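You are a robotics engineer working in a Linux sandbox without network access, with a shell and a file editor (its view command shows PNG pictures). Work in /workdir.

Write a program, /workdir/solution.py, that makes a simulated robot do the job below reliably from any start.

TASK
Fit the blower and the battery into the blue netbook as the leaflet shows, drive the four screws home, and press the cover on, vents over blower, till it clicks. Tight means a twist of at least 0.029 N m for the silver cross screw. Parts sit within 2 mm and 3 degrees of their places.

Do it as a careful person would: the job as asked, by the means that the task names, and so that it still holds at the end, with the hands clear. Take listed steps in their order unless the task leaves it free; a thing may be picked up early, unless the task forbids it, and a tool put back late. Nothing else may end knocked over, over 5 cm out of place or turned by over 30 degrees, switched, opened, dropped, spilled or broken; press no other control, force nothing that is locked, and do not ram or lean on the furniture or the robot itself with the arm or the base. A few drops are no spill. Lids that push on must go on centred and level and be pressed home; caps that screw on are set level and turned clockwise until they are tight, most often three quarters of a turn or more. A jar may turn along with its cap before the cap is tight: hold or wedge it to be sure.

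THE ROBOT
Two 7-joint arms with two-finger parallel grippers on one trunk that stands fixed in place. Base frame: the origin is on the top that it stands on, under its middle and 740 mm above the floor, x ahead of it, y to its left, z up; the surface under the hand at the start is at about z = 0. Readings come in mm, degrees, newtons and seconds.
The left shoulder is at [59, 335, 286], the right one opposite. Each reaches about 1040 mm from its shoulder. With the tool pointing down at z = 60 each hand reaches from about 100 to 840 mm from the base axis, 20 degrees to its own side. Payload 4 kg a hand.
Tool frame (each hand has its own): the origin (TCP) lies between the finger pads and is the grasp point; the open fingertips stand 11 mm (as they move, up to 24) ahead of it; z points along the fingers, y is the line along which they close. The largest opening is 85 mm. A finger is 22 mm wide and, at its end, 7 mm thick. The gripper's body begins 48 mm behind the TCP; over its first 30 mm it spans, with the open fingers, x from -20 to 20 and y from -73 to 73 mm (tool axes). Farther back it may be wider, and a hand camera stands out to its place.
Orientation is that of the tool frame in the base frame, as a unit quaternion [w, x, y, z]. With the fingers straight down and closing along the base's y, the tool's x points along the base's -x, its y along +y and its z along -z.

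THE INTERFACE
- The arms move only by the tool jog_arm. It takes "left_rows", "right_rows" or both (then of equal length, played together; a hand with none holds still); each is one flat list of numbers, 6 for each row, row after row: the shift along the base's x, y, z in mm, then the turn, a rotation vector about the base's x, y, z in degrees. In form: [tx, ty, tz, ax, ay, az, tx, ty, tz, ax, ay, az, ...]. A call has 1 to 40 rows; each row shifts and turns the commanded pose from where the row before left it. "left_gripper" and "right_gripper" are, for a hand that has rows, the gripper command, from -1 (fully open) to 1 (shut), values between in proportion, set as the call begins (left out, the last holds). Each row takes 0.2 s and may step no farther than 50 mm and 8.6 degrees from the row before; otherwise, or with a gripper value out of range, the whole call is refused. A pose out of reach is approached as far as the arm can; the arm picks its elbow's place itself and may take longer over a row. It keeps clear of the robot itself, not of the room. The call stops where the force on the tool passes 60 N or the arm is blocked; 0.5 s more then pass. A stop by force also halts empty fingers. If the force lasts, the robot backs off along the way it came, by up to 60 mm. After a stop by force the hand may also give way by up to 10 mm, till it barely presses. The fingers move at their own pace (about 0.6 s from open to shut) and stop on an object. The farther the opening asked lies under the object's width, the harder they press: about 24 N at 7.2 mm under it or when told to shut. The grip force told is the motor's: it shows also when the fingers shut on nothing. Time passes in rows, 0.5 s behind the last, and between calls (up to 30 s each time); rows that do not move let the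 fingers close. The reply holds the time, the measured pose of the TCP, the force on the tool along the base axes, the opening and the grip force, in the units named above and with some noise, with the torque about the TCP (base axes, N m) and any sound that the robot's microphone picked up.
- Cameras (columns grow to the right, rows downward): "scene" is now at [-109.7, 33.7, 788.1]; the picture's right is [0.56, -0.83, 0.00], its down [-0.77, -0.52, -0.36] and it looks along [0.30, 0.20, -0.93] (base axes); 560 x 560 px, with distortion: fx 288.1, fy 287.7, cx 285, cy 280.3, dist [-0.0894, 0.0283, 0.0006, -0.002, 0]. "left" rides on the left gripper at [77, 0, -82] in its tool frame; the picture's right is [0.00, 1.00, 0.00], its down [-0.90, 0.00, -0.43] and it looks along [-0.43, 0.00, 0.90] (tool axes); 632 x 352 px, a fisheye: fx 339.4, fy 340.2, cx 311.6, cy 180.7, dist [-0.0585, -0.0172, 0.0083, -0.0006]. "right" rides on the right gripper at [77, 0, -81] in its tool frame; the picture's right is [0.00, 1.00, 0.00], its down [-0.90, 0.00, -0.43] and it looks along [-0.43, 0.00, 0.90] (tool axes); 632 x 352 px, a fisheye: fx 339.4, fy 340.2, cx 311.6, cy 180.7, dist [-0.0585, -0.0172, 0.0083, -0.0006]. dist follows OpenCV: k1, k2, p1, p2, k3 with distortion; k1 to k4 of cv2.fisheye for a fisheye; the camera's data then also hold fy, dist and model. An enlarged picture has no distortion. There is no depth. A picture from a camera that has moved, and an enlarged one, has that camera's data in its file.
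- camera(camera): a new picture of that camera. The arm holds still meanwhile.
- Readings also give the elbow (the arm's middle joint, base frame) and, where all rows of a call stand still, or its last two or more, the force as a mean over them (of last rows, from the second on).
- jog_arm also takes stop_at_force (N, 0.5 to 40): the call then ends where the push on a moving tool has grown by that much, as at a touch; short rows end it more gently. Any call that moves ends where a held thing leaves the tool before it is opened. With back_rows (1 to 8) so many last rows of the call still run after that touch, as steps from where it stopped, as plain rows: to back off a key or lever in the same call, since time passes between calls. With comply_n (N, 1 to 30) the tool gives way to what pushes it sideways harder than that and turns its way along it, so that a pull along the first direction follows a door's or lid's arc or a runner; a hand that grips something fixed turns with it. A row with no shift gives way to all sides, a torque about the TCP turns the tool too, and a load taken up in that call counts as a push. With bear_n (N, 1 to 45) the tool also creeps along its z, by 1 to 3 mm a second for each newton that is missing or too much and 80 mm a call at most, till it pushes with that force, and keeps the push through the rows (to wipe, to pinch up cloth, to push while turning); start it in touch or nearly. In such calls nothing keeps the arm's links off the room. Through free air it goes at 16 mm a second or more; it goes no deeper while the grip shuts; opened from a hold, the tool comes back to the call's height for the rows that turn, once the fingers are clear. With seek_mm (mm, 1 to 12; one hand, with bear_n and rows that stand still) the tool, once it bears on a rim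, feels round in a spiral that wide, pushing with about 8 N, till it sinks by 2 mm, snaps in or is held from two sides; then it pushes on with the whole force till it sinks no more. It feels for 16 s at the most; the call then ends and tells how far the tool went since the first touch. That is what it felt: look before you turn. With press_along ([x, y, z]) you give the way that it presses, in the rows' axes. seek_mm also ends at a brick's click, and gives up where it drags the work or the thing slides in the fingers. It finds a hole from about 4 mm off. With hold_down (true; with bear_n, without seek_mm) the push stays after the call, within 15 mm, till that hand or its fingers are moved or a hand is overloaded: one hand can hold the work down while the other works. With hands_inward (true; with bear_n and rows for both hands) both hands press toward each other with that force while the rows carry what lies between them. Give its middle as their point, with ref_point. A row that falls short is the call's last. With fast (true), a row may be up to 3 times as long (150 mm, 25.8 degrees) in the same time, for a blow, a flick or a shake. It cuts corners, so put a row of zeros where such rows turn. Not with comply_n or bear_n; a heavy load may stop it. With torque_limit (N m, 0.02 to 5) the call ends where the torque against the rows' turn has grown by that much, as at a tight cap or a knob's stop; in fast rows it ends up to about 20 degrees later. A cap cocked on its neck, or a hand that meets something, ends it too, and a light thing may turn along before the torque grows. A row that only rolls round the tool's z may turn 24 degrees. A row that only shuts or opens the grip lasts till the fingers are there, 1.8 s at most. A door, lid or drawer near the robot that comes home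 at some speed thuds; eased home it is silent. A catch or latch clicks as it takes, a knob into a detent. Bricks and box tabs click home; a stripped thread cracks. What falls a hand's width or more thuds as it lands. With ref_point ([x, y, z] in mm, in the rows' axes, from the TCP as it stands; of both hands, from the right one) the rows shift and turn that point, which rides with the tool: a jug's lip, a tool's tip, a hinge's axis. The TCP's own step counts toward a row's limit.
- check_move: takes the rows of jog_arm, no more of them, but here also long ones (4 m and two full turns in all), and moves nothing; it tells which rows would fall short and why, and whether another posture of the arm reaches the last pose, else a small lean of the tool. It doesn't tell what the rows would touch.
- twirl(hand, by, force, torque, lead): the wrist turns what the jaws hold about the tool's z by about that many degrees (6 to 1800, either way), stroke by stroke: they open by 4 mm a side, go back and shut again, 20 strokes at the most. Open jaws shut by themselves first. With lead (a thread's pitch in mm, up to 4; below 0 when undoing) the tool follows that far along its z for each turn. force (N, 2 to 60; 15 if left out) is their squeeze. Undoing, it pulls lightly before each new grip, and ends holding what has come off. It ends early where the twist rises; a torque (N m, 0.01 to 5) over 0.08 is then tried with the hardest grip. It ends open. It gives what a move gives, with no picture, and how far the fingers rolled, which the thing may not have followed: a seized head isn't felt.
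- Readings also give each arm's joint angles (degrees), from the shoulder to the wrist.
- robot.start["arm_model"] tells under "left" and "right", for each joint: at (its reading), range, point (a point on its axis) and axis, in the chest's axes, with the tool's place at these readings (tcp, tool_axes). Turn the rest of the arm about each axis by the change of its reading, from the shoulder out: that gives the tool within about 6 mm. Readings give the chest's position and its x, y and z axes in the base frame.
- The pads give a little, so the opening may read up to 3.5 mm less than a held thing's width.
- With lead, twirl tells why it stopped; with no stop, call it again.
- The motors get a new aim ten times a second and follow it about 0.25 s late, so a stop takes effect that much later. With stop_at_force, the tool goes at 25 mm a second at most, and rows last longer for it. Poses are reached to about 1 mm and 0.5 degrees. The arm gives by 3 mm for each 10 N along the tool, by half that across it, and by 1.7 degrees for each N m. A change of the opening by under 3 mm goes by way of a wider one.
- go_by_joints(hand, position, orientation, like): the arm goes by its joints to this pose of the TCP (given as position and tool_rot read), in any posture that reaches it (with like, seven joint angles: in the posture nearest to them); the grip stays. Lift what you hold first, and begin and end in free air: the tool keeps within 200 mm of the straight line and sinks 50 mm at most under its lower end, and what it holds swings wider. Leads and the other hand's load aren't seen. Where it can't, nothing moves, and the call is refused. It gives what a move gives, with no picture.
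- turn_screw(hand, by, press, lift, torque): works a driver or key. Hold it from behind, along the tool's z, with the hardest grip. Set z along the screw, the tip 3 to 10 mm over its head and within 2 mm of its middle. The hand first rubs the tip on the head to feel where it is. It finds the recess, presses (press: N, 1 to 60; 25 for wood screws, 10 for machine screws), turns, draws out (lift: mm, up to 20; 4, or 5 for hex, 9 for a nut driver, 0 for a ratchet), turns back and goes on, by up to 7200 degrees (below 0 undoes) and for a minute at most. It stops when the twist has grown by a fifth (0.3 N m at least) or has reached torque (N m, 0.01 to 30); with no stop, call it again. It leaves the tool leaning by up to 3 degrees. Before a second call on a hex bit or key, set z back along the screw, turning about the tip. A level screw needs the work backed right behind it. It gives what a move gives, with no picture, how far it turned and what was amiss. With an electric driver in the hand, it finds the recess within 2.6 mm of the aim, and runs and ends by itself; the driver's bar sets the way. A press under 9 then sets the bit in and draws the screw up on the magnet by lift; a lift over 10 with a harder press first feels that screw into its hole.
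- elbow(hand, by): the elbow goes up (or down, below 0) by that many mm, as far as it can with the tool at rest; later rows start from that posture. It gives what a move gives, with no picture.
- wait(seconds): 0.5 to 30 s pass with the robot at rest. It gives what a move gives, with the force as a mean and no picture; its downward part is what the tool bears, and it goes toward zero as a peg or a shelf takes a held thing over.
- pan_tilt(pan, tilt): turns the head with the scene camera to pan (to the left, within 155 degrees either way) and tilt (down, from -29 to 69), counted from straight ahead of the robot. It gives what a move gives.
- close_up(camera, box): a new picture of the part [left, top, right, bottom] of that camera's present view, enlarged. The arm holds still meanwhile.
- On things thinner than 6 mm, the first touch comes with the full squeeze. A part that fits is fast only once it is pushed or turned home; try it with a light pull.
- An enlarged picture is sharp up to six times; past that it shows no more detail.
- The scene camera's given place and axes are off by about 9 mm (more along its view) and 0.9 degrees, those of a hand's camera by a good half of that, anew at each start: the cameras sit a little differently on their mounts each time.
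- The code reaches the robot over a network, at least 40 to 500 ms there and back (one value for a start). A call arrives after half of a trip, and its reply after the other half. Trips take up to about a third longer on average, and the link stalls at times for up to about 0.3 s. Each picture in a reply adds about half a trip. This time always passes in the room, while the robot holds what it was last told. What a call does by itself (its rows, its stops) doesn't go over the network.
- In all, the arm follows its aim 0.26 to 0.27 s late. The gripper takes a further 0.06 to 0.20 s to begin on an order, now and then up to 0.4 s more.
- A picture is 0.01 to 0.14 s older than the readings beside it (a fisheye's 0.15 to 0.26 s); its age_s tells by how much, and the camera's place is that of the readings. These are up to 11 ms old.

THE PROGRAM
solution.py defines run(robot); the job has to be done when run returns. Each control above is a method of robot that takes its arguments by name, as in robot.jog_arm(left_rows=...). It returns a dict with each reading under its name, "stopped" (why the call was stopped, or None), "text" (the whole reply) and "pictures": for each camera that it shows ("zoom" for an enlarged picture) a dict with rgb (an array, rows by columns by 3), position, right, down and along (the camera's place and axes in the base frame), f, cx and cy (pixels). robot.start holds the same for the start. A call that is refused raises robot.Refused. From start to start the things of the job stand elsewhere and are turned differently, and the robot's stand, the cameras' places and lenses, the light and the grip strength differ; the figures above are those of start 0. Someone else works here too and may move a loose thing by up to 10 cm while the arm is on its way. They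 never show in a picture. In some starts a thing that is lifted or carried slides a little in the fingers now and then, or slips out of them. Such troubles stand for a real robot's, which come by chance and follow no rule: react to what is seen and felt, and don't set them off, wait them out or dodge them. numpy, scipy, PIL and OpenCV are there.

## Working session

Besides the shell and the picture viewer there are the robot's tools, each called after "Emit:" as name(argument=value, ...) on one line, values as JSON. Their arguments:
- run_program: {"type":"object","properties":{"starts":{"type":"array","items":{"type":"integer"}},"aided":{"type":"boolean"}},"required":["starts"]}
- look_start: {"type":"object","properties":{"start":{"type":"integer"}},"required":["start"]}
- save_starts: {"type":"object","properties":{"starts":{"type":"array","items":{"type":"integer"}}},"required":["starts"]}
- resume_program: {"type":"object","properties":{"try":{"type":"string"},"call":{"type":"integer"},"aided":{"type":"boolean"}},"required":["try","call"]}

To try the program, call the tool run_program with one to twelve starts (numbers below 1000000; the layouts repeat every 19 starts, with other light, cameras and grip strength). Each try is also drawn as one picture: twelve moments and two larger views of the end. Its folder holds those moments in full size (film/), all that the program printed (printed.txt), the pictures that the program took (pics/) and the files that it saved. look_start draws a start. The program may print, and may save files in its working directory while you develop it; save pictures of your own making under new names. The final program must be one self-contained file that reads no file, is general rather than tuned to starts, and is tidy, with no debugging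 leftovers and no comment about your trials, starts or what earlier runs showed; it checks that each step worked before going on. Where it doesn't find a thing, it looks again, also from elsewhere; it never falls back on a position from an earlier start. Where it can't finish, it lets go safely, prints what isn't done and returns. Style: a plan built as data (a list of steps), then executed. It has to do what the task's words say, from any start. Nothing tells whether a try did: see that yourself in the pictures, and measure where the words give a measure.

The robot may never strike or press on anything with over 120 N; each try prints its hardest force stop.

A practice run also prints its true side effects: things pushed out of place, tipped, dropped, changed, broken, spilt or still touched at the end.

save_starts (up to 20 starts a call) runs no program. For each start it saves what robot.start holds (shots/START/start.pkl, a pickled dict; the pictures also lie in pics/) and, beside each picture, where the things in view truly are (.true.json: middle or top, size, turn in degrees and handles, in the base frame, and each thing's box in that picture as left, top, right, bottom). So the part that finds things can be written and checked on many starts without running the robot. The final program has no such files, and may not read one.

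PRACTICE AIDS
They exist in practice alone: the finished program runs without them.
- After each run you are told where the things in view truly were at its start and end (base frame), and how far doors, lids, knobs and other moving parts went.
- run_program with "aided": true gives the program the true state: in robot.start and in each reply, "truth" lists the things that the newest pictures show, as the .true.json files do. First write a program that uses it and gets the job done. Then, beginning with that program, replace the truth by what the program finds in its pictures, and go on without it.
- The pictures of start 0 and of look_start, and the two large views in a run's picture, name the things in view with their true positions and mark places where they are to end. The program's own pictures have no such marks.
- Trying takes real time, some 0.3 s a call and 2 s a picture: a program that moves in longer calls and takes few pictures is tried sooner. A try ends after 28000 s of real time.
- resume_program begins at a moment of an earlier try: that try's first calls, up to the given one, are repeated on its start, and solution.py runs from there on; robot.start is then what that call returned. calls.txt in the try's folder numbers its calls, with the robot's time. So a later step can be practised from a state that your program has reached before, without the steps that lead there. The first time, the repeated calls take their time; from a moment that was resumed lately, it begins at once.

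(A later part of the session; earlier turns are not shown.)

```bash
cd /workdir/runs; for r in 123 126 129; do echo == $r; awk '/lay the cover/{f=1} f' 046_start$r/trace.txt | grep -v "best_grasp\|BLOWER" | tail -n +10 | cut -c1-200; done
```

```text
== 123
[893 p159 t1906]   search COVER [p158] -> Fit([313.2, 410.5, 18.9, -32.9, 3.9] 0.68 1.00)
[893 p159 t1906]   search COVER [p158] -> Fit([321.0, 405.0, 15.4, -33.4, 6.6] 0.81 0.98)
[894 p159 t1910]   jog {'left_gripper': 0.43661971830985913} [309.0, 373.7, 247.6, 75.2, 155.1] j3,7 [3.0, -111.0] open 24.0 [0.6, 0.9, 0.0] [0.0, -0.01, 0.0] 
[898 p160 t1921]   fit_lying COVER [p158 p159] -> Fit([320.9, 405.1, 14.3, -33.4, 6.2] 0.85 0.98)
[898 p160 t1921]   measure COVER [p159] -> Fit([320.9, 405.1, 14.3, -33.4, 6.2] 0.92 0.46)
[900 p160 t1926]   lower_fingers None [364.5, 466.2, 42.2, -33.4, 173.8] -> True
[901 p160 t1928]   jog {'left_gripper': 1.0} [364.7, 465.6, 42.2, -33.3, 173.7] j3,7 [-0.0, 49.0] open 10.2 [-0.3, -0.4, -0.4] [0.0, 0.02, -0.01] 
[901 p160 t1928]   hold cover [-0.6, 73.3, 31.6, 0.1, 179.9] -> None
[902 p160 t1929]   take cover -> True
[907 p161 t1948]   measure COVER [p160] -> Fit([283.8, 1.3, 48.9, -89.9, 0.2] 0.94 0.25)
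[907 p161 t1948]   measure COVER [p160] -> Fit([283.8, 1.3, 48.9, -89.9, 0.2] 0.94 0.25)
[907 p161 t1948]   hold cover [-1.1, 73.4, 31.8, 0.1, 179.9] -> None
[909 p161 t1955]   feel [283.8, 1.3, 19.0, -90.1, 0.0] 12 -> 1.41
[910 p161 t1957]   jog {'bear_n': 8, 'press_along': [0, 0, -1]} [283.9, 1.5, 20.4, -90.0, 0.3] j3,7 [-1.0, 41.0] open 10.2 [-2.2, 1.4, 8.2] [0.21, 0.07, 0.02] 
[912 p161 t1960]   jog {'bear_n': 14, 'press_along': [0, 0, -1]} [284.0, 1.4, 20.3, -90.0, 0.2] j3,7 [-1.0, 41.0] open 10.2 [-2.8, 3.5, 12.9] [0.17, 0.05, 0.05] 
[914 p161 t1963]   jog {'bear_n': 22, 'press_along': [0, 0, -1]} [284.3, 1.1, 20.1, -89.9, 0.2] j3,7 [-2.0, 41.0] open 10.2 [-4.3, 3.4, 20.9] [0.14, 0.09, 0.01] 
[916 p161 t1966]   jog {'left_gripper': 0.5492957746478874} [357.9, 0.1, 51.8, -89.8, 179.8] j3,7 [-2.0, 41.0] open 19.8 [-0.6, 0.5, 0.5] [-0.01, 0.0, -0.01] 
[920 p162 t1971]   search COVER [p161] -> Fit([283.6, 5.8, 20.2, -89.8, 0.0] 0.96 0.97)
[920 p162 t1971]   sits cover -> False
[920 p162 t1971] TROUBLE Trouble("the cover doesn't sit in its place") at check_seated < lay_cover
[920 p162 t1971] STEP 18 raise the hand clear and empty it | screws [] {0: 22.0, 1: 22.8, 2: 22.1, 3: 22.4}
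[920 p162 t1971] STEP 19 lay the cover on | screws [] {0: 22.0, 1: 22.8, 2: 22.1, 3: 22.4}
[923 p163 t1975]   search COVER [p162] -> Fit([283.5, 5.6, 20.2, -89.8, 0.0] 0.95 0.97)
[923 p163 t1975]   sits cover -> False
[923 p163 t1975]   free_place cover -> [320.9, 405.1, 14.3, -33.4, 6.2]
[926 p164 t1978]   search COVER [p163] -> Fit([283.5, 5.6, 20.2, -89.8, 0.0] 0.95 0.97)
[927 p164 t1981]   jog {'left_gripper': 0.43661971830985913} [300.4, 64.6, 264.2, -104.9, 169.9] j3,7 [-3.0, 70.0] open 24.7 [0.1, -0.2, -0.6] [0.0, 0.02, 0.03] 
[930 p165 t1985]   fit_lying COVER [p163 p164] -> Fit([283.7, 5.2, 21.2, -89.8, 0.8] 0.99 0.97)
[930 p165 t1985]   measure COVER [p164] -> Fit([283.7, 5.2, 21.2, -89.8, 0.8] 0.98 0.44)
[934 p165 t1992]   lower_fingers None [357.5, 4.9, 52.4, -89.8, 179.2] -> True
[935 p165 t1993]   jog {'left_gripper': 1.0} [357.8, 4.5, 52.9, -89.8, 179.1] j3,7 [-0.0, 41.0] open 9.8 [-0.7, -0.7, 0.0] [-0.1, -0.05, -0.09] 
[935 p165 t1993]   hold cover [-0.4, 74.1, 31.8, -0.0, 179.8] -> None
[936 p165 t1994]   take cover -> True
[941 p166 t2014]   measure COVER [p165] -> Fit([320.8, 405.4, 42.9, -33.4, 6.7] 0.94 0.17)
[941 p166 t2014]   measure COVER [p165] -> Fit([320.8, 405.4, 43.0, -33.4, 6.7] 0.94 0.17)
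[941 p166 t2014]   hold cover [0.0, 73.6, 32.7, -0.1, 179.6] -> None
[943 p166 t2020]   feel [320.9, 405.1, 14.3, -33.4, 6.2] 8 -> 0.12
[944 p166 t2022]   jog {'left_gripper': 0.5586854460093897} [364.7, 466.3, 43.2, -33.5, 174.0] j3,7 [-0.0, 50.0] open 18.5 [0.6, 0.1, -0.8] [-0.01, 0.04, -0.02] 
[949 p167 t2028]   measure NETBOOK [p166] -> Fit([284.1, 1.4, 0.0, -90.1, 0.0] 0.95 0.22)
[949 p167 t2028]   sits blower -> True
[953 p168 t2036]   search COVER [p167] -> Fit([316.9, 408.2, 18.4, -33.0, 4.0] 0.71 0.98)
[953 p168 t2036]   search COVER [p167] -> Fit([324.6, 403.0, 14.7, -33.5, 6.7] 0.80 0.98)
[954 p168 t2039]   jog {'left_gripper': 0.43661971830985913} [259.5, 405.8, 258.2, -0.1, 170.2] j3,7 [-0.0, 30.0] open 24.2 [0.4, 0.3, 0.1] [0.02, 0.01, -0.02] 
[958 p169 t2045]   fit_lying COVER [p167 p168] -> Fit([324.5, 402.9, 13.7, -33.6, 6.5] 0.85 0.98)
[958 p169 t2045]   measure COVER [p168] -> Fit([324.5, 402.9, 13.7, -33.6, 6.5] 0.95 0.46)
[961 p169 t2051]   lower_fingers None [368.3, 462.7, 44.2, -33.6, 173.5] -> True
[962 p169 t2052]   jog {'left_gripper': 1.0} [368.4, 462.3, 44.2, -33.4, 173.5] j3,7 [1.0, 45.0] open 10.1 [0.8, 0.1, -0.5] [0.06, -0.01, 0.01] 
[962 p169 t2052]   hold cover [-0.6, 73.3, 31.7, 0.2, 179.9] -> None
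[963 p169 t2054]   take cover -> True
[970 p170 t2075]   measure COVER [p169] -> Fit([283.7, 3.0, 48.5, -89.9, 0.7] 0.96 0.24)
[970 p170 t2075]   measure COVER [p169] -> Fit([283.7, 1.7, 48.5, -89.9, 0.7] 0.94 0.24)
[970 p170 t2075]   hold cover [-2.1, 73.6, 32.0, 0.0, 179.4] -> None
[972 p170 t2082]   feel [284.1, 1.4, 19.0, -90.1, 0.0] 12 -> 0.94
[973 p170 t2084]   jog {'bear_n': 8, 'press_along': [0, 0, -1]} [284.1, 0.8, 20.0, -89.9, 0.1] j3,7 [-1.0, 40.0] open 10.1 [-1.3, 0.5, 8.2] [0.18, 0.06, 0.03] 
[975 p170 t2087]   jog {'bear_n': 14, 'press_along': [0, 0, -1]} [284.2, 0.4, 19.7, -89.9, 0.2] j3,7 [-1.0, 40.0] open 10.1 [-3.2, 4.4, 14.0] [0.14, 0.07, 0.07] 
[977 p170 t2090]    !! jog_arm heard: snap
[977 p170 t2090]   jog {'bear_n': 22, 'press_along': [0, 0, -1]} [284.4, -2.2, 17.4, -90.0, 0.4] j3,7 [-1.0, 40.0] open 10.1 [-3.9, -0.4, 18.1] [-0.09, 0.1, -0.05] 
[979 p170 t2093]   jog {'left_gripper': 0.5516431924882629} [357.8, -4.3, 50.0, -90.0, 179.5] j3,7 [-1.0, 40.0] open 19.7 [-0.4, -0.1, 0.5] [-0.02, 0.01, 0.0] 
[983 p171 t2099]   search COVER [p170] -> Fit([283.8, 1.2, 19.4, -90.0, 0.3] 0.99 0.97)
[983 p171 t2099]   sits cover -> True
[983 p171 t2099] STEP 20 take the hands away | screws [] {0: 22.0, 1: 22.8, 2: 22.1, 3: 22.4}
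[985 p171 t2105] END wall 1962 cpu 126 MB 469 {'go_by_joints': (413, 540), 'pan_tilt': (1, 1), 'camera': (1, 2), 'close_up': (171, 194), 'wait': (150, 120), 'jog_arm': (249, 897)}
== 126
[969 p160 t1978]   search COVER [p159] -> Fit([260.1, 551.4, 16.0, 142.4, 0.0] 0.99 1.00)
[970 p160 t1981]   jog {'left_gripper': 0.43661971830985913} [244.5, 610.8, 260.0, -75.0, 170.1] j3,7 [2.0, 141.0] open 24.8 [0.0, -0.7, -1.1] [-0.04, -0.02, 0.01] 
[974 p161 t1995]   fit_lying COVER [p159 p160] -> Fit([260.1, 551.4, 16.0, 142.4, 0.0] 0.97 1.00)
[974 p161 t1995]   measure COVER [p160] -> Fit([260.1, 551.4, 16.0, 142.4, 0.0] 0.92 0.56)
[977 p161 t2001]   lower_fingers None [297.1, 606.4, 49.0, 142.4, 170.0] -> True
[978 p161 t2002]   jog {'left_gripper': 1.0} [297.1, 606.8, 49.1, 142.4, 170.0] j3,7 [1.0, -64.0] open 9.7 [-0.5, 0.2, 0.1] [0.0, 0.0, -0.03] 
[978 p161 t2002]   hold cover [1.3, -66.5, 33.2, 0.1, 170.0] -> None
[979 p161 t2004]   take cover -> True
[986 p162 t2022]   measure COVER [p161] -> Fit([285.4, 204.0, 49.2, -89.9, 1.6] 0.45 0.33)
[986 p162 t2022]   measure COVER [p161] -> Fit([285.4, 204.0, 49.3, -89.9, 1.6] 0.45 0.32)
[988 p162 t2029]   feel [286.2, 202.6, 19.0, -90.2, 0.0] 12 -> 2.07
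[989 p162 t2031]    !! jog_arm heard: snap
[989 p162 t2031]   jog {'bear_n': 8, 'press_along': [0, 0, -1]} [286.6, 202.1, 19.6, -90.1, 0.2] j3,7 [2.0, 25.0] open 9.7 [-0.9, -0.3, 6.1] [0.01, -0.06, -0.06] 
[991 p162 t2034]    !! jog_arm heard: pop
[991 p162 t2034]   jog {'left_gripper': 0.5610328638497653} [220.2, 197.6, 52.7, -90.1, 169.8] j3,7 [2.0, 25.0] open 18.1 [0.4, 0.4, -0.2] [-0.01, -0.01, 0.01] 
[995 p163 t2040]   search COVER [p162] -> Fit([286.2, 203.0, 19.6, -89.9, 0.0] 0.99 0.97)
[995 p163 t2040]   sits cover -> True
[995 p163 t2040] STEP 18 press the cover till it clicks | screws [] {0: 22.4, 1: 22.3, 2: 22.4, 3: 22.0}
[996 p163 t2042]   jog {'left_gripper': 1.0} [255.5, 255.2, 263.8, -60.2, 170.0] j3,7 [1.0, 55.0] open 0.0 [-0.3, 0.1, 0.1] [-0.01, -0.03, 0.0] 
[998 p163 t2052]    !! jog_arm heard: snap
[998 p163 t2052]   jog {'stop_at_force': 4} [288.2, 206.6, 51.1, -119.9, 169.8] j3,7 [-2.0, 132.0] open 0.0 [-0.3, -0.3, 1.3] [0.01, 0.01, 0.02] stopped in row 19 (left hand): the force on the tool ch
[999 p163 t2053] STEP 19 take the hands away | screws [] {0: 22.4, 1: 22.3, 2: 22.4, 3: 22.0}
[1003 p163 t2062] END wall 1842 cpu 72 MB 477 {'go_by_joints': (442, 546), 'pan_tilt': (1, 1), 'camera': (1, 1), 'close_up': (163, 192), 'wait': (142, 114), 'jog_arm': (254, 827)}
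== 129
[1098 p181 t1982]   hold cover [-0.1, 73.5, 31.5, -0.1, 179.9] -> None
[1099 p181 t1983]   take cover -> True
[1105 p182 t2000]   measure COVER [p181] -> Fit([255.5, 450.1, 48.2, -89.9, 0.2] 0.97 0.26)
[1105 p182 t2000]   measure COVER [p181] -> Fit([255.5, 450.2, 48.2, -89.9, 0.2] 0.97 0.26)
[1105 p182 t2000]   hold cover [1.0, 73.7, 32.3, -0.3, 179.9] -> None
[1107 p182 t2006]   feel [255.9, 451.7, 19.0, -90.0, 0.0] 12 -> 1.09
[1108 p182 t2008]    !! jog_arm heard: snap
[1108 p182 t2008]   jog {'bear_n': 8, 'press_along': [0, 0, -1]} [255.9, 452.0, 19.2, -89.8, 0.0] j3,7 [-0.0, 114.0] open 10.1 [-0.4, -0.6, 6.9] [0.31, 0.08, 0.05] 
[1110 p182 t2010]    !! jog_arm heard: pop
[1110 p182 t2010]   jog {'left_gripper': 0.5516431924882629} [329.7, 452.9, 51.2, -90.1, 179.7] j3,7 [-0.0, 114.0] open 19.4 [-0.1, -0.2, -0.3] [-0.03, 0.01, 0.01] 
[1114 p183 t2015]   search COVER [p182] -> Fit([256.2, 452.5, 19.4, -89.7, 0.0] 0.99 1.00)
[1114 p183 t2015]   sits cover -> True
[1114 p183 t2015] STEP 20 press the cover till it clicks | screws [('ST', 144.8, -233.0, 0.0), ('ST', 146.0, -281.5, 0.0), ('ST', 145.0, -212.2, 0.0)] {0: 22.5, 1: 22.7, 2: 22.2, 3: 23.0}
[1115 p183 t2017]   jog {'left_gripper': 1.0} [196.5, 467.2, 263.5, -15.0, 169.8] j3,7 [1.0, 81.0] open 0.0 [-0.1, -0.5, 0.2] [0.0, 0.0, -0.01] 
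[1117 p183 t2025]    !! jog_arm heard: snap
[1117 p183 t2025]   jog {'stop_at_force': 4} [256.3, 456.8, 51.0, -89.6, 170.1] j3,7 [-4.0, 146.0] open 0.0 [0.5, -0.4, 0.8] [0.03, -0.01, 0.0] stopped in row 18 (left hand): the force on the tool cha
[1118 p183 t2026] STEP 21 take the hands away | screws [('ST', 144.8, -233.0, 0.0), ('ST', 146.0, -281.5, 0.0), ('ST', 145.0, -212.2, 0.0)] {0: 22.5, 1: 22.7, 2: 22.2, 3: 23.0}
[1122 p183 t2034] END wall 1856 cpu 86 MB 470 {'go_by_joints': (498, 559), 'pan_tilt': (1, 1), 'camera': (1, 1), 'close_up': (183, 177), 'wait': (162, 99), 'jog_arm': (277, 831)}
```

```bash
cd /workdir; wc -l src/*.py dev/*.py; cat build.sh; cat src/i_handling.py
```

```text
    97 src/a_geometry.py
   179 src/b_models.py
   247 src/c_vision.py
   251 src/d_finding.py
   117 src/e_arms.py
   351 src/f_motion.py
   150 src/g_things.py
   372 src/h_bench.py
   355 src/i_handling.py
   364 src/j_fitting.py
    58 src/k_plan.py
     2 dev/am3.py
    19 dev/b1.py
    27 dev/b2.py
    49 dev/base.py
    22 dev/c1.py
     7 dev/c2.py
    13 dev/c3.py
    20 dev/c4.py
    10 dev/cl.py
     9 dev/d1.py
    19 dev/d2.py
     6 dev/d3.py
     9 dev/data.py
    23 dev/dsp.py
    19 dev/e1.py
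    20 dev/e10.py
    25 dev/e11.py
    15 dev/e12.py
    12 dev/e13.py
    12 dev/e14.py
    24 dev/e15.py
    14 dev/e16.py
    26 dev/e17.py
    42 dev/e18.py
    25 dev/e2.py
    15 dev/e3.py
    48 dev/e4.py
    31 dev/e5.py
    19 dev/e6.py
    18 dev/e7.py
    20 dev/e8.py
    57 dev/e9.py
    16 dev/g1.py
    10 dev/g10.py
    10 dev/g2.py
    18 dev/g3.py
    16 dev/g4.py
    10 dev/g5.py
    11 dev/g6.py
     6 dev/g7.py
     8 dev/g8.py
     7 dev/g9.py
   151 dev/hooks.py
    85 dev/kin.py
     8 dev/lm.py
    10 dev/m1.py
    35 dev/m2.py
     9 dev/m3.py
    19 dev/mock.py
    19 dev/off.py
    13 dev/pm.py
     7 dev/pv.py
    34 dev/r.py
    30 dev/refine.py
    19 dev/s1.py
    17 dev/s10.py
    25 dev/s2.py
    15 dev/s3.py
    12 dev/s4.py
    13 dev/s5.py
    21 dev/s6.py
    16 dev/s7.py
    17 dev/s8.py
    19 dev/s9.py
    12 dev/slides.py
    14 dev/strokes.py
     5 dev/t1.py
    11 dev/t10.py
     6 dev/t2.py
    13 dev/t3.py
    16 dev/t4.py
    24 dev/t5.py
    10 dev/t6.py
     9 dev/t7.py
    13 dev/t8.py
    11 dev/t9.py
    52 dev/v.py
    50 dev/x1.py
    16 dev/x2.py
     9 dev/x3.py
  4195 total
#!/bin/sh
cd /workdir; cat src/[a-y]_*.py "$@" > solution.py; python3 -m py_compile solution.py


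# ---------------------------------------------------------------- picking up and putting down

# `after` is the shape in which the thing is put down, and the tool's pose in that.
Grasp = namedtuple("Grasp", "hand hold width posture after score")
Held = namedtuple("Held", "thing grip")
SPIRAL = [(0, 0)] + [(radius * np.cos(angle), radius * np.sin(angle)) for radius, count in ((1, 6), (2, 10))
                     for angle in np.arange(count) * 2 * np.pi / count]


class Handler(Bench):
    """Moves things about.

    `held` is the thing in the working hand with its pose in the tool's axes; `misses` are tool poses that got no grip.
    """

    def __init__(self, robot):
        super().__init__(robot)
        self.held, self.misses = None, []

    # -- choosing grips and places

    def near(self, thing, pose):
        """What the fingers' ends may come close to when they hold the thing at this pose."""
        known = [other.name for other in self.resting_things()]
        return ["table", thing.name] + [name for name, blocks in self.room.items() if any(
            block.distance(pose[:3, 3]) < (15 if name in known else 4) for block in blocks)]

    def snags(self, thing, tools, opening):
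        """A cost for each tool pose: for how deep the open fingers would be in what lies there, and for misses."""
        ends = np.vstack([corners(np.linspace(-11, 11, 9), np.outer((-1, 1), opening / 2 + np.array(outward)).ravel(),
                                  (fingertips(opening) - back,)) for outward, back in (((-2, 0, 2, 4, 6.5), 0), ((9, 12), 14))])
        points = np.array([apply(tool, ends) for tool in tools])
        depths = np.maximum(self.relief(points, [thing]) - points[..., 2], 0).max(1)
        missed = sum(np.abs((tools - miss) / (0.15, 0.15, 0.15, 3)).max((1, 2)) < 1 for miss in self.misses)
        return 3 * depths + 15 * missed - UNFIT * (depths > 2.5) * (thing in self.screws)

    def placing(self, hand, thing, shape, hold, width, goal, near=None):
        """The stance in which the hand has the thing at the goal. A round thing may be turned."""
        yaws = np.arange(-180, 180, 15) if shape.model.round else np.zeros(1)
        return hand.stance([goal @ flat(yaw=yaw) @ hold for yaw in yaws], width + 8, 0.03 * np.abs(yaws),
                           touching=self.near(thing, goal), rise=shape.rise, near=near)

    def best_grasp(self, thing, goal, shifting=False, hands=None, were=None):
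        """The best way to take the thing so that the same hand can put it at `goal` (if one is given), or None.

        `were` is a shape and a pose to suppose for it.
        """
        shape, pose = were or (thing.shape, thing.pose)
        best, most = None, UNFIT / 2
        for hand in sorted(hands or self.hands.values(), key=lambda hand: hand is not self.hand):
            for holds in shape.holds:
                cost = holds.cost + 6 * (hand is not self.hand) + 4 * (not hand.calibrated)
                if most > 28 - cost or not holds.serve(shifting):
                    continue
                tools, opening = pose @ np.array(holds.poses), holds.width + shape.room
                start = hand.stance(tools, opening, self.snags(thing, tools, opening),
                                    touching=self.near(thing, pose), rise=shape.rise)
                score, hold = start.score - cost, inverse(pose) @ start.pose
                after = holds.turned or (shape, hold)
                if score > most and goal is not None:
                    end = self.placing(hand, thing, *after, holds.width, goal, start.posture)
                    score = min(score, end.score - cost - self.snags(thing, start.pose[None], opening)[0])
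                if score > most:
                    best, most = Grasp(hand, hold, holds.width, start.posture, after, score), score
        return best

    def free_places(self, thing, turns=(0, 45, -45, 90, -90, 135, -135, 180)):
        """Places to put the thing down: the stand that it came from, then bare spots of the table nearby."""
        if thing.base and thing.home is not None:
            yield thing.home
        spots = corners(range(40, 480, 20), range(-400, 800, 20), (10,))
        gaps = [block.distance(spots) for name, blocks in self.room.items()
                if name not in ("table", thing.name) for block in blocks]
        gaps += [length(spots[:, :2] - hand.linkage.shoulder[:2]) - 180 for hand in self.hands.values()]
        lack = np.maximum(thing.model.radius + 30 - np.min(gaps, 0), 0)
        pose, tried = self.held_pose if self.held else thing.pose, []
        for spot in spots[np.argsort(20 * lack + length(spots - pose[:3, 3]))]:
            if len(tried) < 12 and all(length(spot - other) > 70 for other in tried):
                tried.append(spot)
                for turn in (0,) if thing.shape is SCREW_STANDS else turns:
                    yield flat(*spot[:2], 0, yaw_of(pose) + turn)

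    def free_place(self, thing, suits):
        for place in filter(suits, self.free_places(thing)):
            return place
        raise OutOfReach(f"there is no place to which the {thing.name} can be brought")

    # -- picking up

    def confirm(self, thing, earlier):
        """With the fingers just over the thing: is it still there? If so, measure it in both pictures."""
        if thing in self.screws:
            return screw_shows(self.hand.look(thing.middle, 12), thing.pose)
        target = self.foot if thing is self.driver else thing
        view = self.hand.look(target.middle, target.model.radius + 10)
        fit = fit_lying(target.model, [earlier, view], target.pose, 2)
        if measure(target.model, [view], fit.pose, 1, np.zeros(6)).score < 0.4:
            return False
        self.note(target, fit.pose)
        return True

    def lower_fingers(self, shape, target):
        """Lower the open fingers round a thing; round a fallen one till they meet what it lies on. False if they snag."""
        hand = self.hand
        hand.settle(flat(z=shape.rise) @ target, 1.2)
        met = hand.touch(shape.rise - 5, 4, step=3)
        short = (hand.pose - target)[2, 3]
        if shape.fallen:
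            hand.settle(flat(z=max(short, 2) + 2 * met) @ target, 0.8)
            hand.touch(14, 1.5, step=0.5)
        elif not met or short < 4:
            hand.settle(flat(z=met * max(short + 0.7, 0)) @ target, 0.8)
        return shape.fallen or not met or short < 4

    def regrip_flats(self):
        """While the fingers are on the edges of the driver's eight-sided handle, turn them toward its flats."""
        hand, way = self.hand, -np.sign(self.hand.posture[6]) * self.hand.linkage.signs[6]
        for _ in range(3):
            before = hand.opening
            if before < FLATS + 0.5:
                return
            hand.fingers(FLATS + DRIVER_STANDS.room)
            hand.settle(hand.pose @ flat(yaw=way * (22.5 - np.degrees(np.arccos(min(before / EDGES, 1))))))
            hand.fingers(0)
            way *= -1 if hand.opening > before + 0.3 else 1

    def comes_loose(self, thing):
        """A light pull tells a loose screw from something fixed."""
        return thing not in self.screws or not self.hand.jog([[0, 0, 1.5, 0, 0, 0]] * 3, stop_at_force=5)["stopped"]

    def take(self, thing, grasp, view):
        """Grip the thing and lift it. False if that didn't work."""
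        hand, shape = grasp.hand, thing.shape
        self.use(hand)
        hand.fingers(grasp.width + shape.room)
        hand.approach(Stance(thing.pose @ grasp.hold, grasp.posture, 0), shape.rise)
        if not (shape.fallen or self.confirm(thing, view)):
            return False
        target = thing.pose @ grasp.hold
        if self.lower_fingers(shape, target):
            hand.fingers(0)
            if shape is DRIVER_STANDS:
                self.regrip_flats()
            grip = inverse(grasp.after[1]) if shape.fallen else inverse(hand.pose) @ thing.pose
            if abs(hand.opening - grasp.width) < 3.4 and self.comes_loose(thing):
                self.lift_off(thing, grasp.after[0], grip)
                return True
            hand.fingers(grasp.width + shape.room)
        self.misses.append(target)
        hand.lift(shape.rise)
        return False

    def lift_off(self, thing, shape, grip):
        self.vacate(thing)
        if thing.home is None:
            thing.home = thing.pose
        thing.shape, thing.seat = shape, None
        self.driver_stowed &= thing is not self.driver
        grip[1, 3] *= not thing.model.round
        self.hold(thing, grip)
        self.hand.lift(shape.rise)

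    def screw_in_the_way(self, part, view, goal, shifting):
        """A screw that stands on the blower or the battery, or so near that the part can't be gripped."""
        if part not in (self.blower, self.battery):
            return None
        for base, reach in ((0, 20), (part.middle[2], 0)):
            for head in filter(is_screw, screw_heads([view], part.middle, part.model.radius + reach, base, 12)):
                pose = self.resting(view, head.pose, SCREW.level)
                if abs(pose[2, 3] - base) < 4 and self.may_be_screw(pose):
                    self.note_screw(SCREW_STANDS, pose)
        screw = min(self.screws, key=lambda screw: part.body.distance(screw.pose[:3, 3]), default=None)
        gap = part.body.distance(screw.pose[:3, 3]) if screw else np.inf
        on_top = gap < 2 and screw.pose[2, 3] > part.pose[2, 3] + 4
        return screw if on_top or gap < 40 and not self.best_grasp(part, goal, shifting) else None

    def sight(self, thing):
        if thing in self.screws:
            return self.locate_screw(thing)
        return self.check_foot() if thing.shape is DRIVER_STANDS else self.locate(thing)

    def pick(self, thing, goal, shifting=False, hands=None):
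        """Take the thing with a hand that can bring it to the goal. If none can, it is first put somewhere else."""
        for _ in range(5):
            shape, grasp = thing.shape, self.best_grasp(thing, goal, shifting, hands)
            chosen = grasp.hand if grasp else self.hand
            self.use(chosen)
            view = self.sight(thing)
            if thing.shape is not shape:
                raise Trouble(f"the {thing.name} doesn't rest as it seemed to")
            screw = self.screw_in_the_way(thing, view, goal, shifting)
            grasp = self.best_grasp(thing, goal, shifting, hands)
            if screw:
                self.move_aside(screw, self.hole(1, SCREW_SET))
            elif grasp is None and (shifting or shape is DRIVER_STANDS):
                raise OutOfReach(f"the {thing.name} is out of reach")
            elif grasp is None:
                self.move_aside(thing, goal)
            elif grasp.hand in (chosen, self.hand) and self.take(thing, grasp, view):
                return
        if thing in self.screws:
            self.dismiss(thing)
        raise Trouble(f"the {thing.name} could not be gripped")

    # -- holding

    def hold(self, thing, grip):
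        self.held, self.hand.load = Held(thing, grip), thing.shape.balls(grip)

    @property
    def held_pose(self):
        return self.hand.pose @ self.held.grip

    def holds(self, thing):
        return self.held is not None and self.held.thing is thing

    def shift_held(self, shift):
        """The held thing has turned out to be this far from where it was thought to be."""
        self.hold(self.held.thing, inverse(self.hand.pose) @ flat(*shift) @ self.held_pose)

    def stance_for(self, goal):
        thing, grip = self.held
        return self.placing(self.hand, thing, thing.shape, inverse(grip), self.hand.opening, goal)

    def carry(self, goal):
        """Bring the held thing over the goal."""
        stance = self.stance_for(goal)
        if stance.posture is None:
            raise Trouble(f"the {self.held.thing.name} can't be brought to its place as it is held")
        self.hand.approach(stance, self.held.thing.shape.rise)

    def check_grip(self):
        """Measure how a flat part sits in the fingers. Gives the picture with the part marked as hidden."""
        hand, part = self.hand, self.held.thing
        view = hand.look(apply(hand.pose, (0, 0, 30)), 150, at_load=True)
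        pivot = hand.pose @ flat(z=fingertips(hand.opening) - 4)
        play = (3, 0.3, 1.5, 3 if part is self.cover else 0.7, 3, 0.7)
        fit = max((measure(part.model, [view], self.held_pose, reach, play, pivot) for reach in (2.5, 7)),
                  key=lambda fit: fit.score)
        if fit.score > 0.5:
            self.hold(part, inverse(hand.pose) @ fit.pose)
        view.hide(part.shape.blocks(self.held_pose)[0].corners())
        return view

    def check_driver(self, reach=8):
        """Measure how the driver sits in the fingers. Gives the picture, or None if the driver doesn't show."""
        hand, pivot = self.hand, self.hand.pose @ flat(z=8)
        if tilt_of(self.held.grip @ DOWN) < 25:
            view = hand.look(apply(self.held_pose, (0, 0, 12)), 21 + reach, at_load=True)
            fit = measure(DRIVER, [view], self.held_pose, reach, (0, 0.3, 0, 0.3, 4, 0), pivot)
            fit = fit._replace(pose=driver_by_its_collar(view, hand.pose, fit.pose))
        else:
            view = hand.look(apply(self.held_pose, (0, 0, 30)), 50, at_load=True)
            fit = max((measure(LYING_DRIVER, [view], swung(self.held_pose, pivot, swing) @ inverse(DRIVER_LAID), 4,
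                               (1, 0.5, 1, 0.5, 4, 0.5), pivot) for swing in range(-16, 17, 4)), key=lambda fit: fit.score)
            fit = fit._replace(pose=fit.pose @ DRIVER_LAID)
        if fit.score < 0.5:
            return None
        self.hold(self.driver, inverse(hand.pose) @ fit.pose)
        return view

    # -- putting down

    def hold_at(self, pose, within=0.6):
        """Move the held thing to a pose close by. A round thing stays turned as it is."""
        if self.held.thing.model.round:
            pose = pose @ flat(yaw=yaw_of(inverse(pose) @ self.held_pose))
        self.hand.settle(pose @ inverse(self.held.grip), within)

    def feel(self, goal, above, force, below=3):
        """Lower the held thing from `above` over the goal till it meets something. Gives the height that is left."""
        self.hold_at(flat(z=above) @ goal)
        self.hand.touch(above + below, force, step=0.6)
        return (self.held_pose - goal)[2, 3]

    def ease_in(self, goal, above, force, slack, step):
        """Lower the held thing into its seat, trying round about if it rides up. True once it is down."""
        for dx, dy in np.multiply(SPIRAL, step):
            left = self.feel(flat(dx, dy) @ goal, above, force)
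            if left < slack:
                return True
            self.hand.lift(2)
            above = left + 2
        return False

    def release(self):
        thing, pose = self.held.thing, self.held_pose
        self.held = None
        self.note(thing, pose)
        self.hand.fingers(self.hand.opening + 9)
        self.hand.lift(thing.shape.rise)

    def set_down(self, place):
        thing = self.held.thing
        self.carry(place)
        if thing.name in SEATS:
            self.check_grip()
        self.feel(place, 8, 1.5, below=8)
        self.release()
        self.note(thing, flat(*thing.pose[:2, 3], place[2, 3], yaw_of(thing.pose)))

    def move_aside(self, thing, goal):
        """Put the thing on a free place from which it can be brought to `goal`."""
        def suits(place):
            grasp = apart(place, thing.pose) > 25 and self.best_grasp(thing, place, shifting=True)
            return grasp and self.best_grasp(thing, goal, were=(grasp.after[0], place))

        if not self.best_grasp(thing, None, shifting=True):
            raise OutOfReach(f"the {thing.name} is out of reach")
        place = self.free_place(thing, suits)
        self.pick(thing, place, shifting=True)
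        self.set_down(place)

    def stow_driver(self):
        """Stand the held driver in its foot. The hand feels for the hole, and gives way if the collar sticks."""
        for slack in (4, 7, 11):
            self.locate(self.foot)
            goal = flat(*self.foot.pose[:2, 3], DRIVER_REST)
            self.carry(goal)
            self.check_driver()
            self.feel(goal, 42, 3)
            for least, manner in ((11, {"seek_mm": 4}), (11, {"seek_mm": 2}), (4, {"comply_n": 1})):
                if (self.held_pose - goal)[2, 3] > least:
                    self.hand.jog([[0] * 6] * 5, bear_n=5, press_along=[0, 0, -1], **manner)
            if (self.held_pose - goal)[2, 3] < slack:
                self.driver_yaw, self.driver_stowed = yaw_of(self.held_pose), True
                self.release()
                self.check_foot()
                return
            self.hand.lift(45)
        raise Trouble("the screwdriver doesn't go into its foot")

    def put_away(self):
        """Put down what is held: the driver into its foot, if it can, and anything else on a free place."""
        if self.held.thing.shape is DRIVER_STANDS:
            self.stow_driver()
        else:
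            self.set_down(self.free_place(self.held.thing, lambda place: self.stance_for(place).score > 0))

    def note_slip(self):
        """The held thing has left the fingers, about where they are now."""
        thing, pose = self.held.thing, self.held_pose
        self.held = None
        if thing in self.screws:
            self.forget(thing)
            self.suspect(pose)
        elif thing.shape is DRIVER_STANDS and apart(pose, self.foot.pose) < 6 and pose[2, 3] < 36:
            self.driver_stowed = True
            self.note(self.foot, self.foot.pose)
        elif thing is self.driver:
            self.lose_driver(pose)
        else:
            self.note(thing, flat(*pose[:2, 3], self.relief(pose[:3, 3]), yaw_of(pose)))
```

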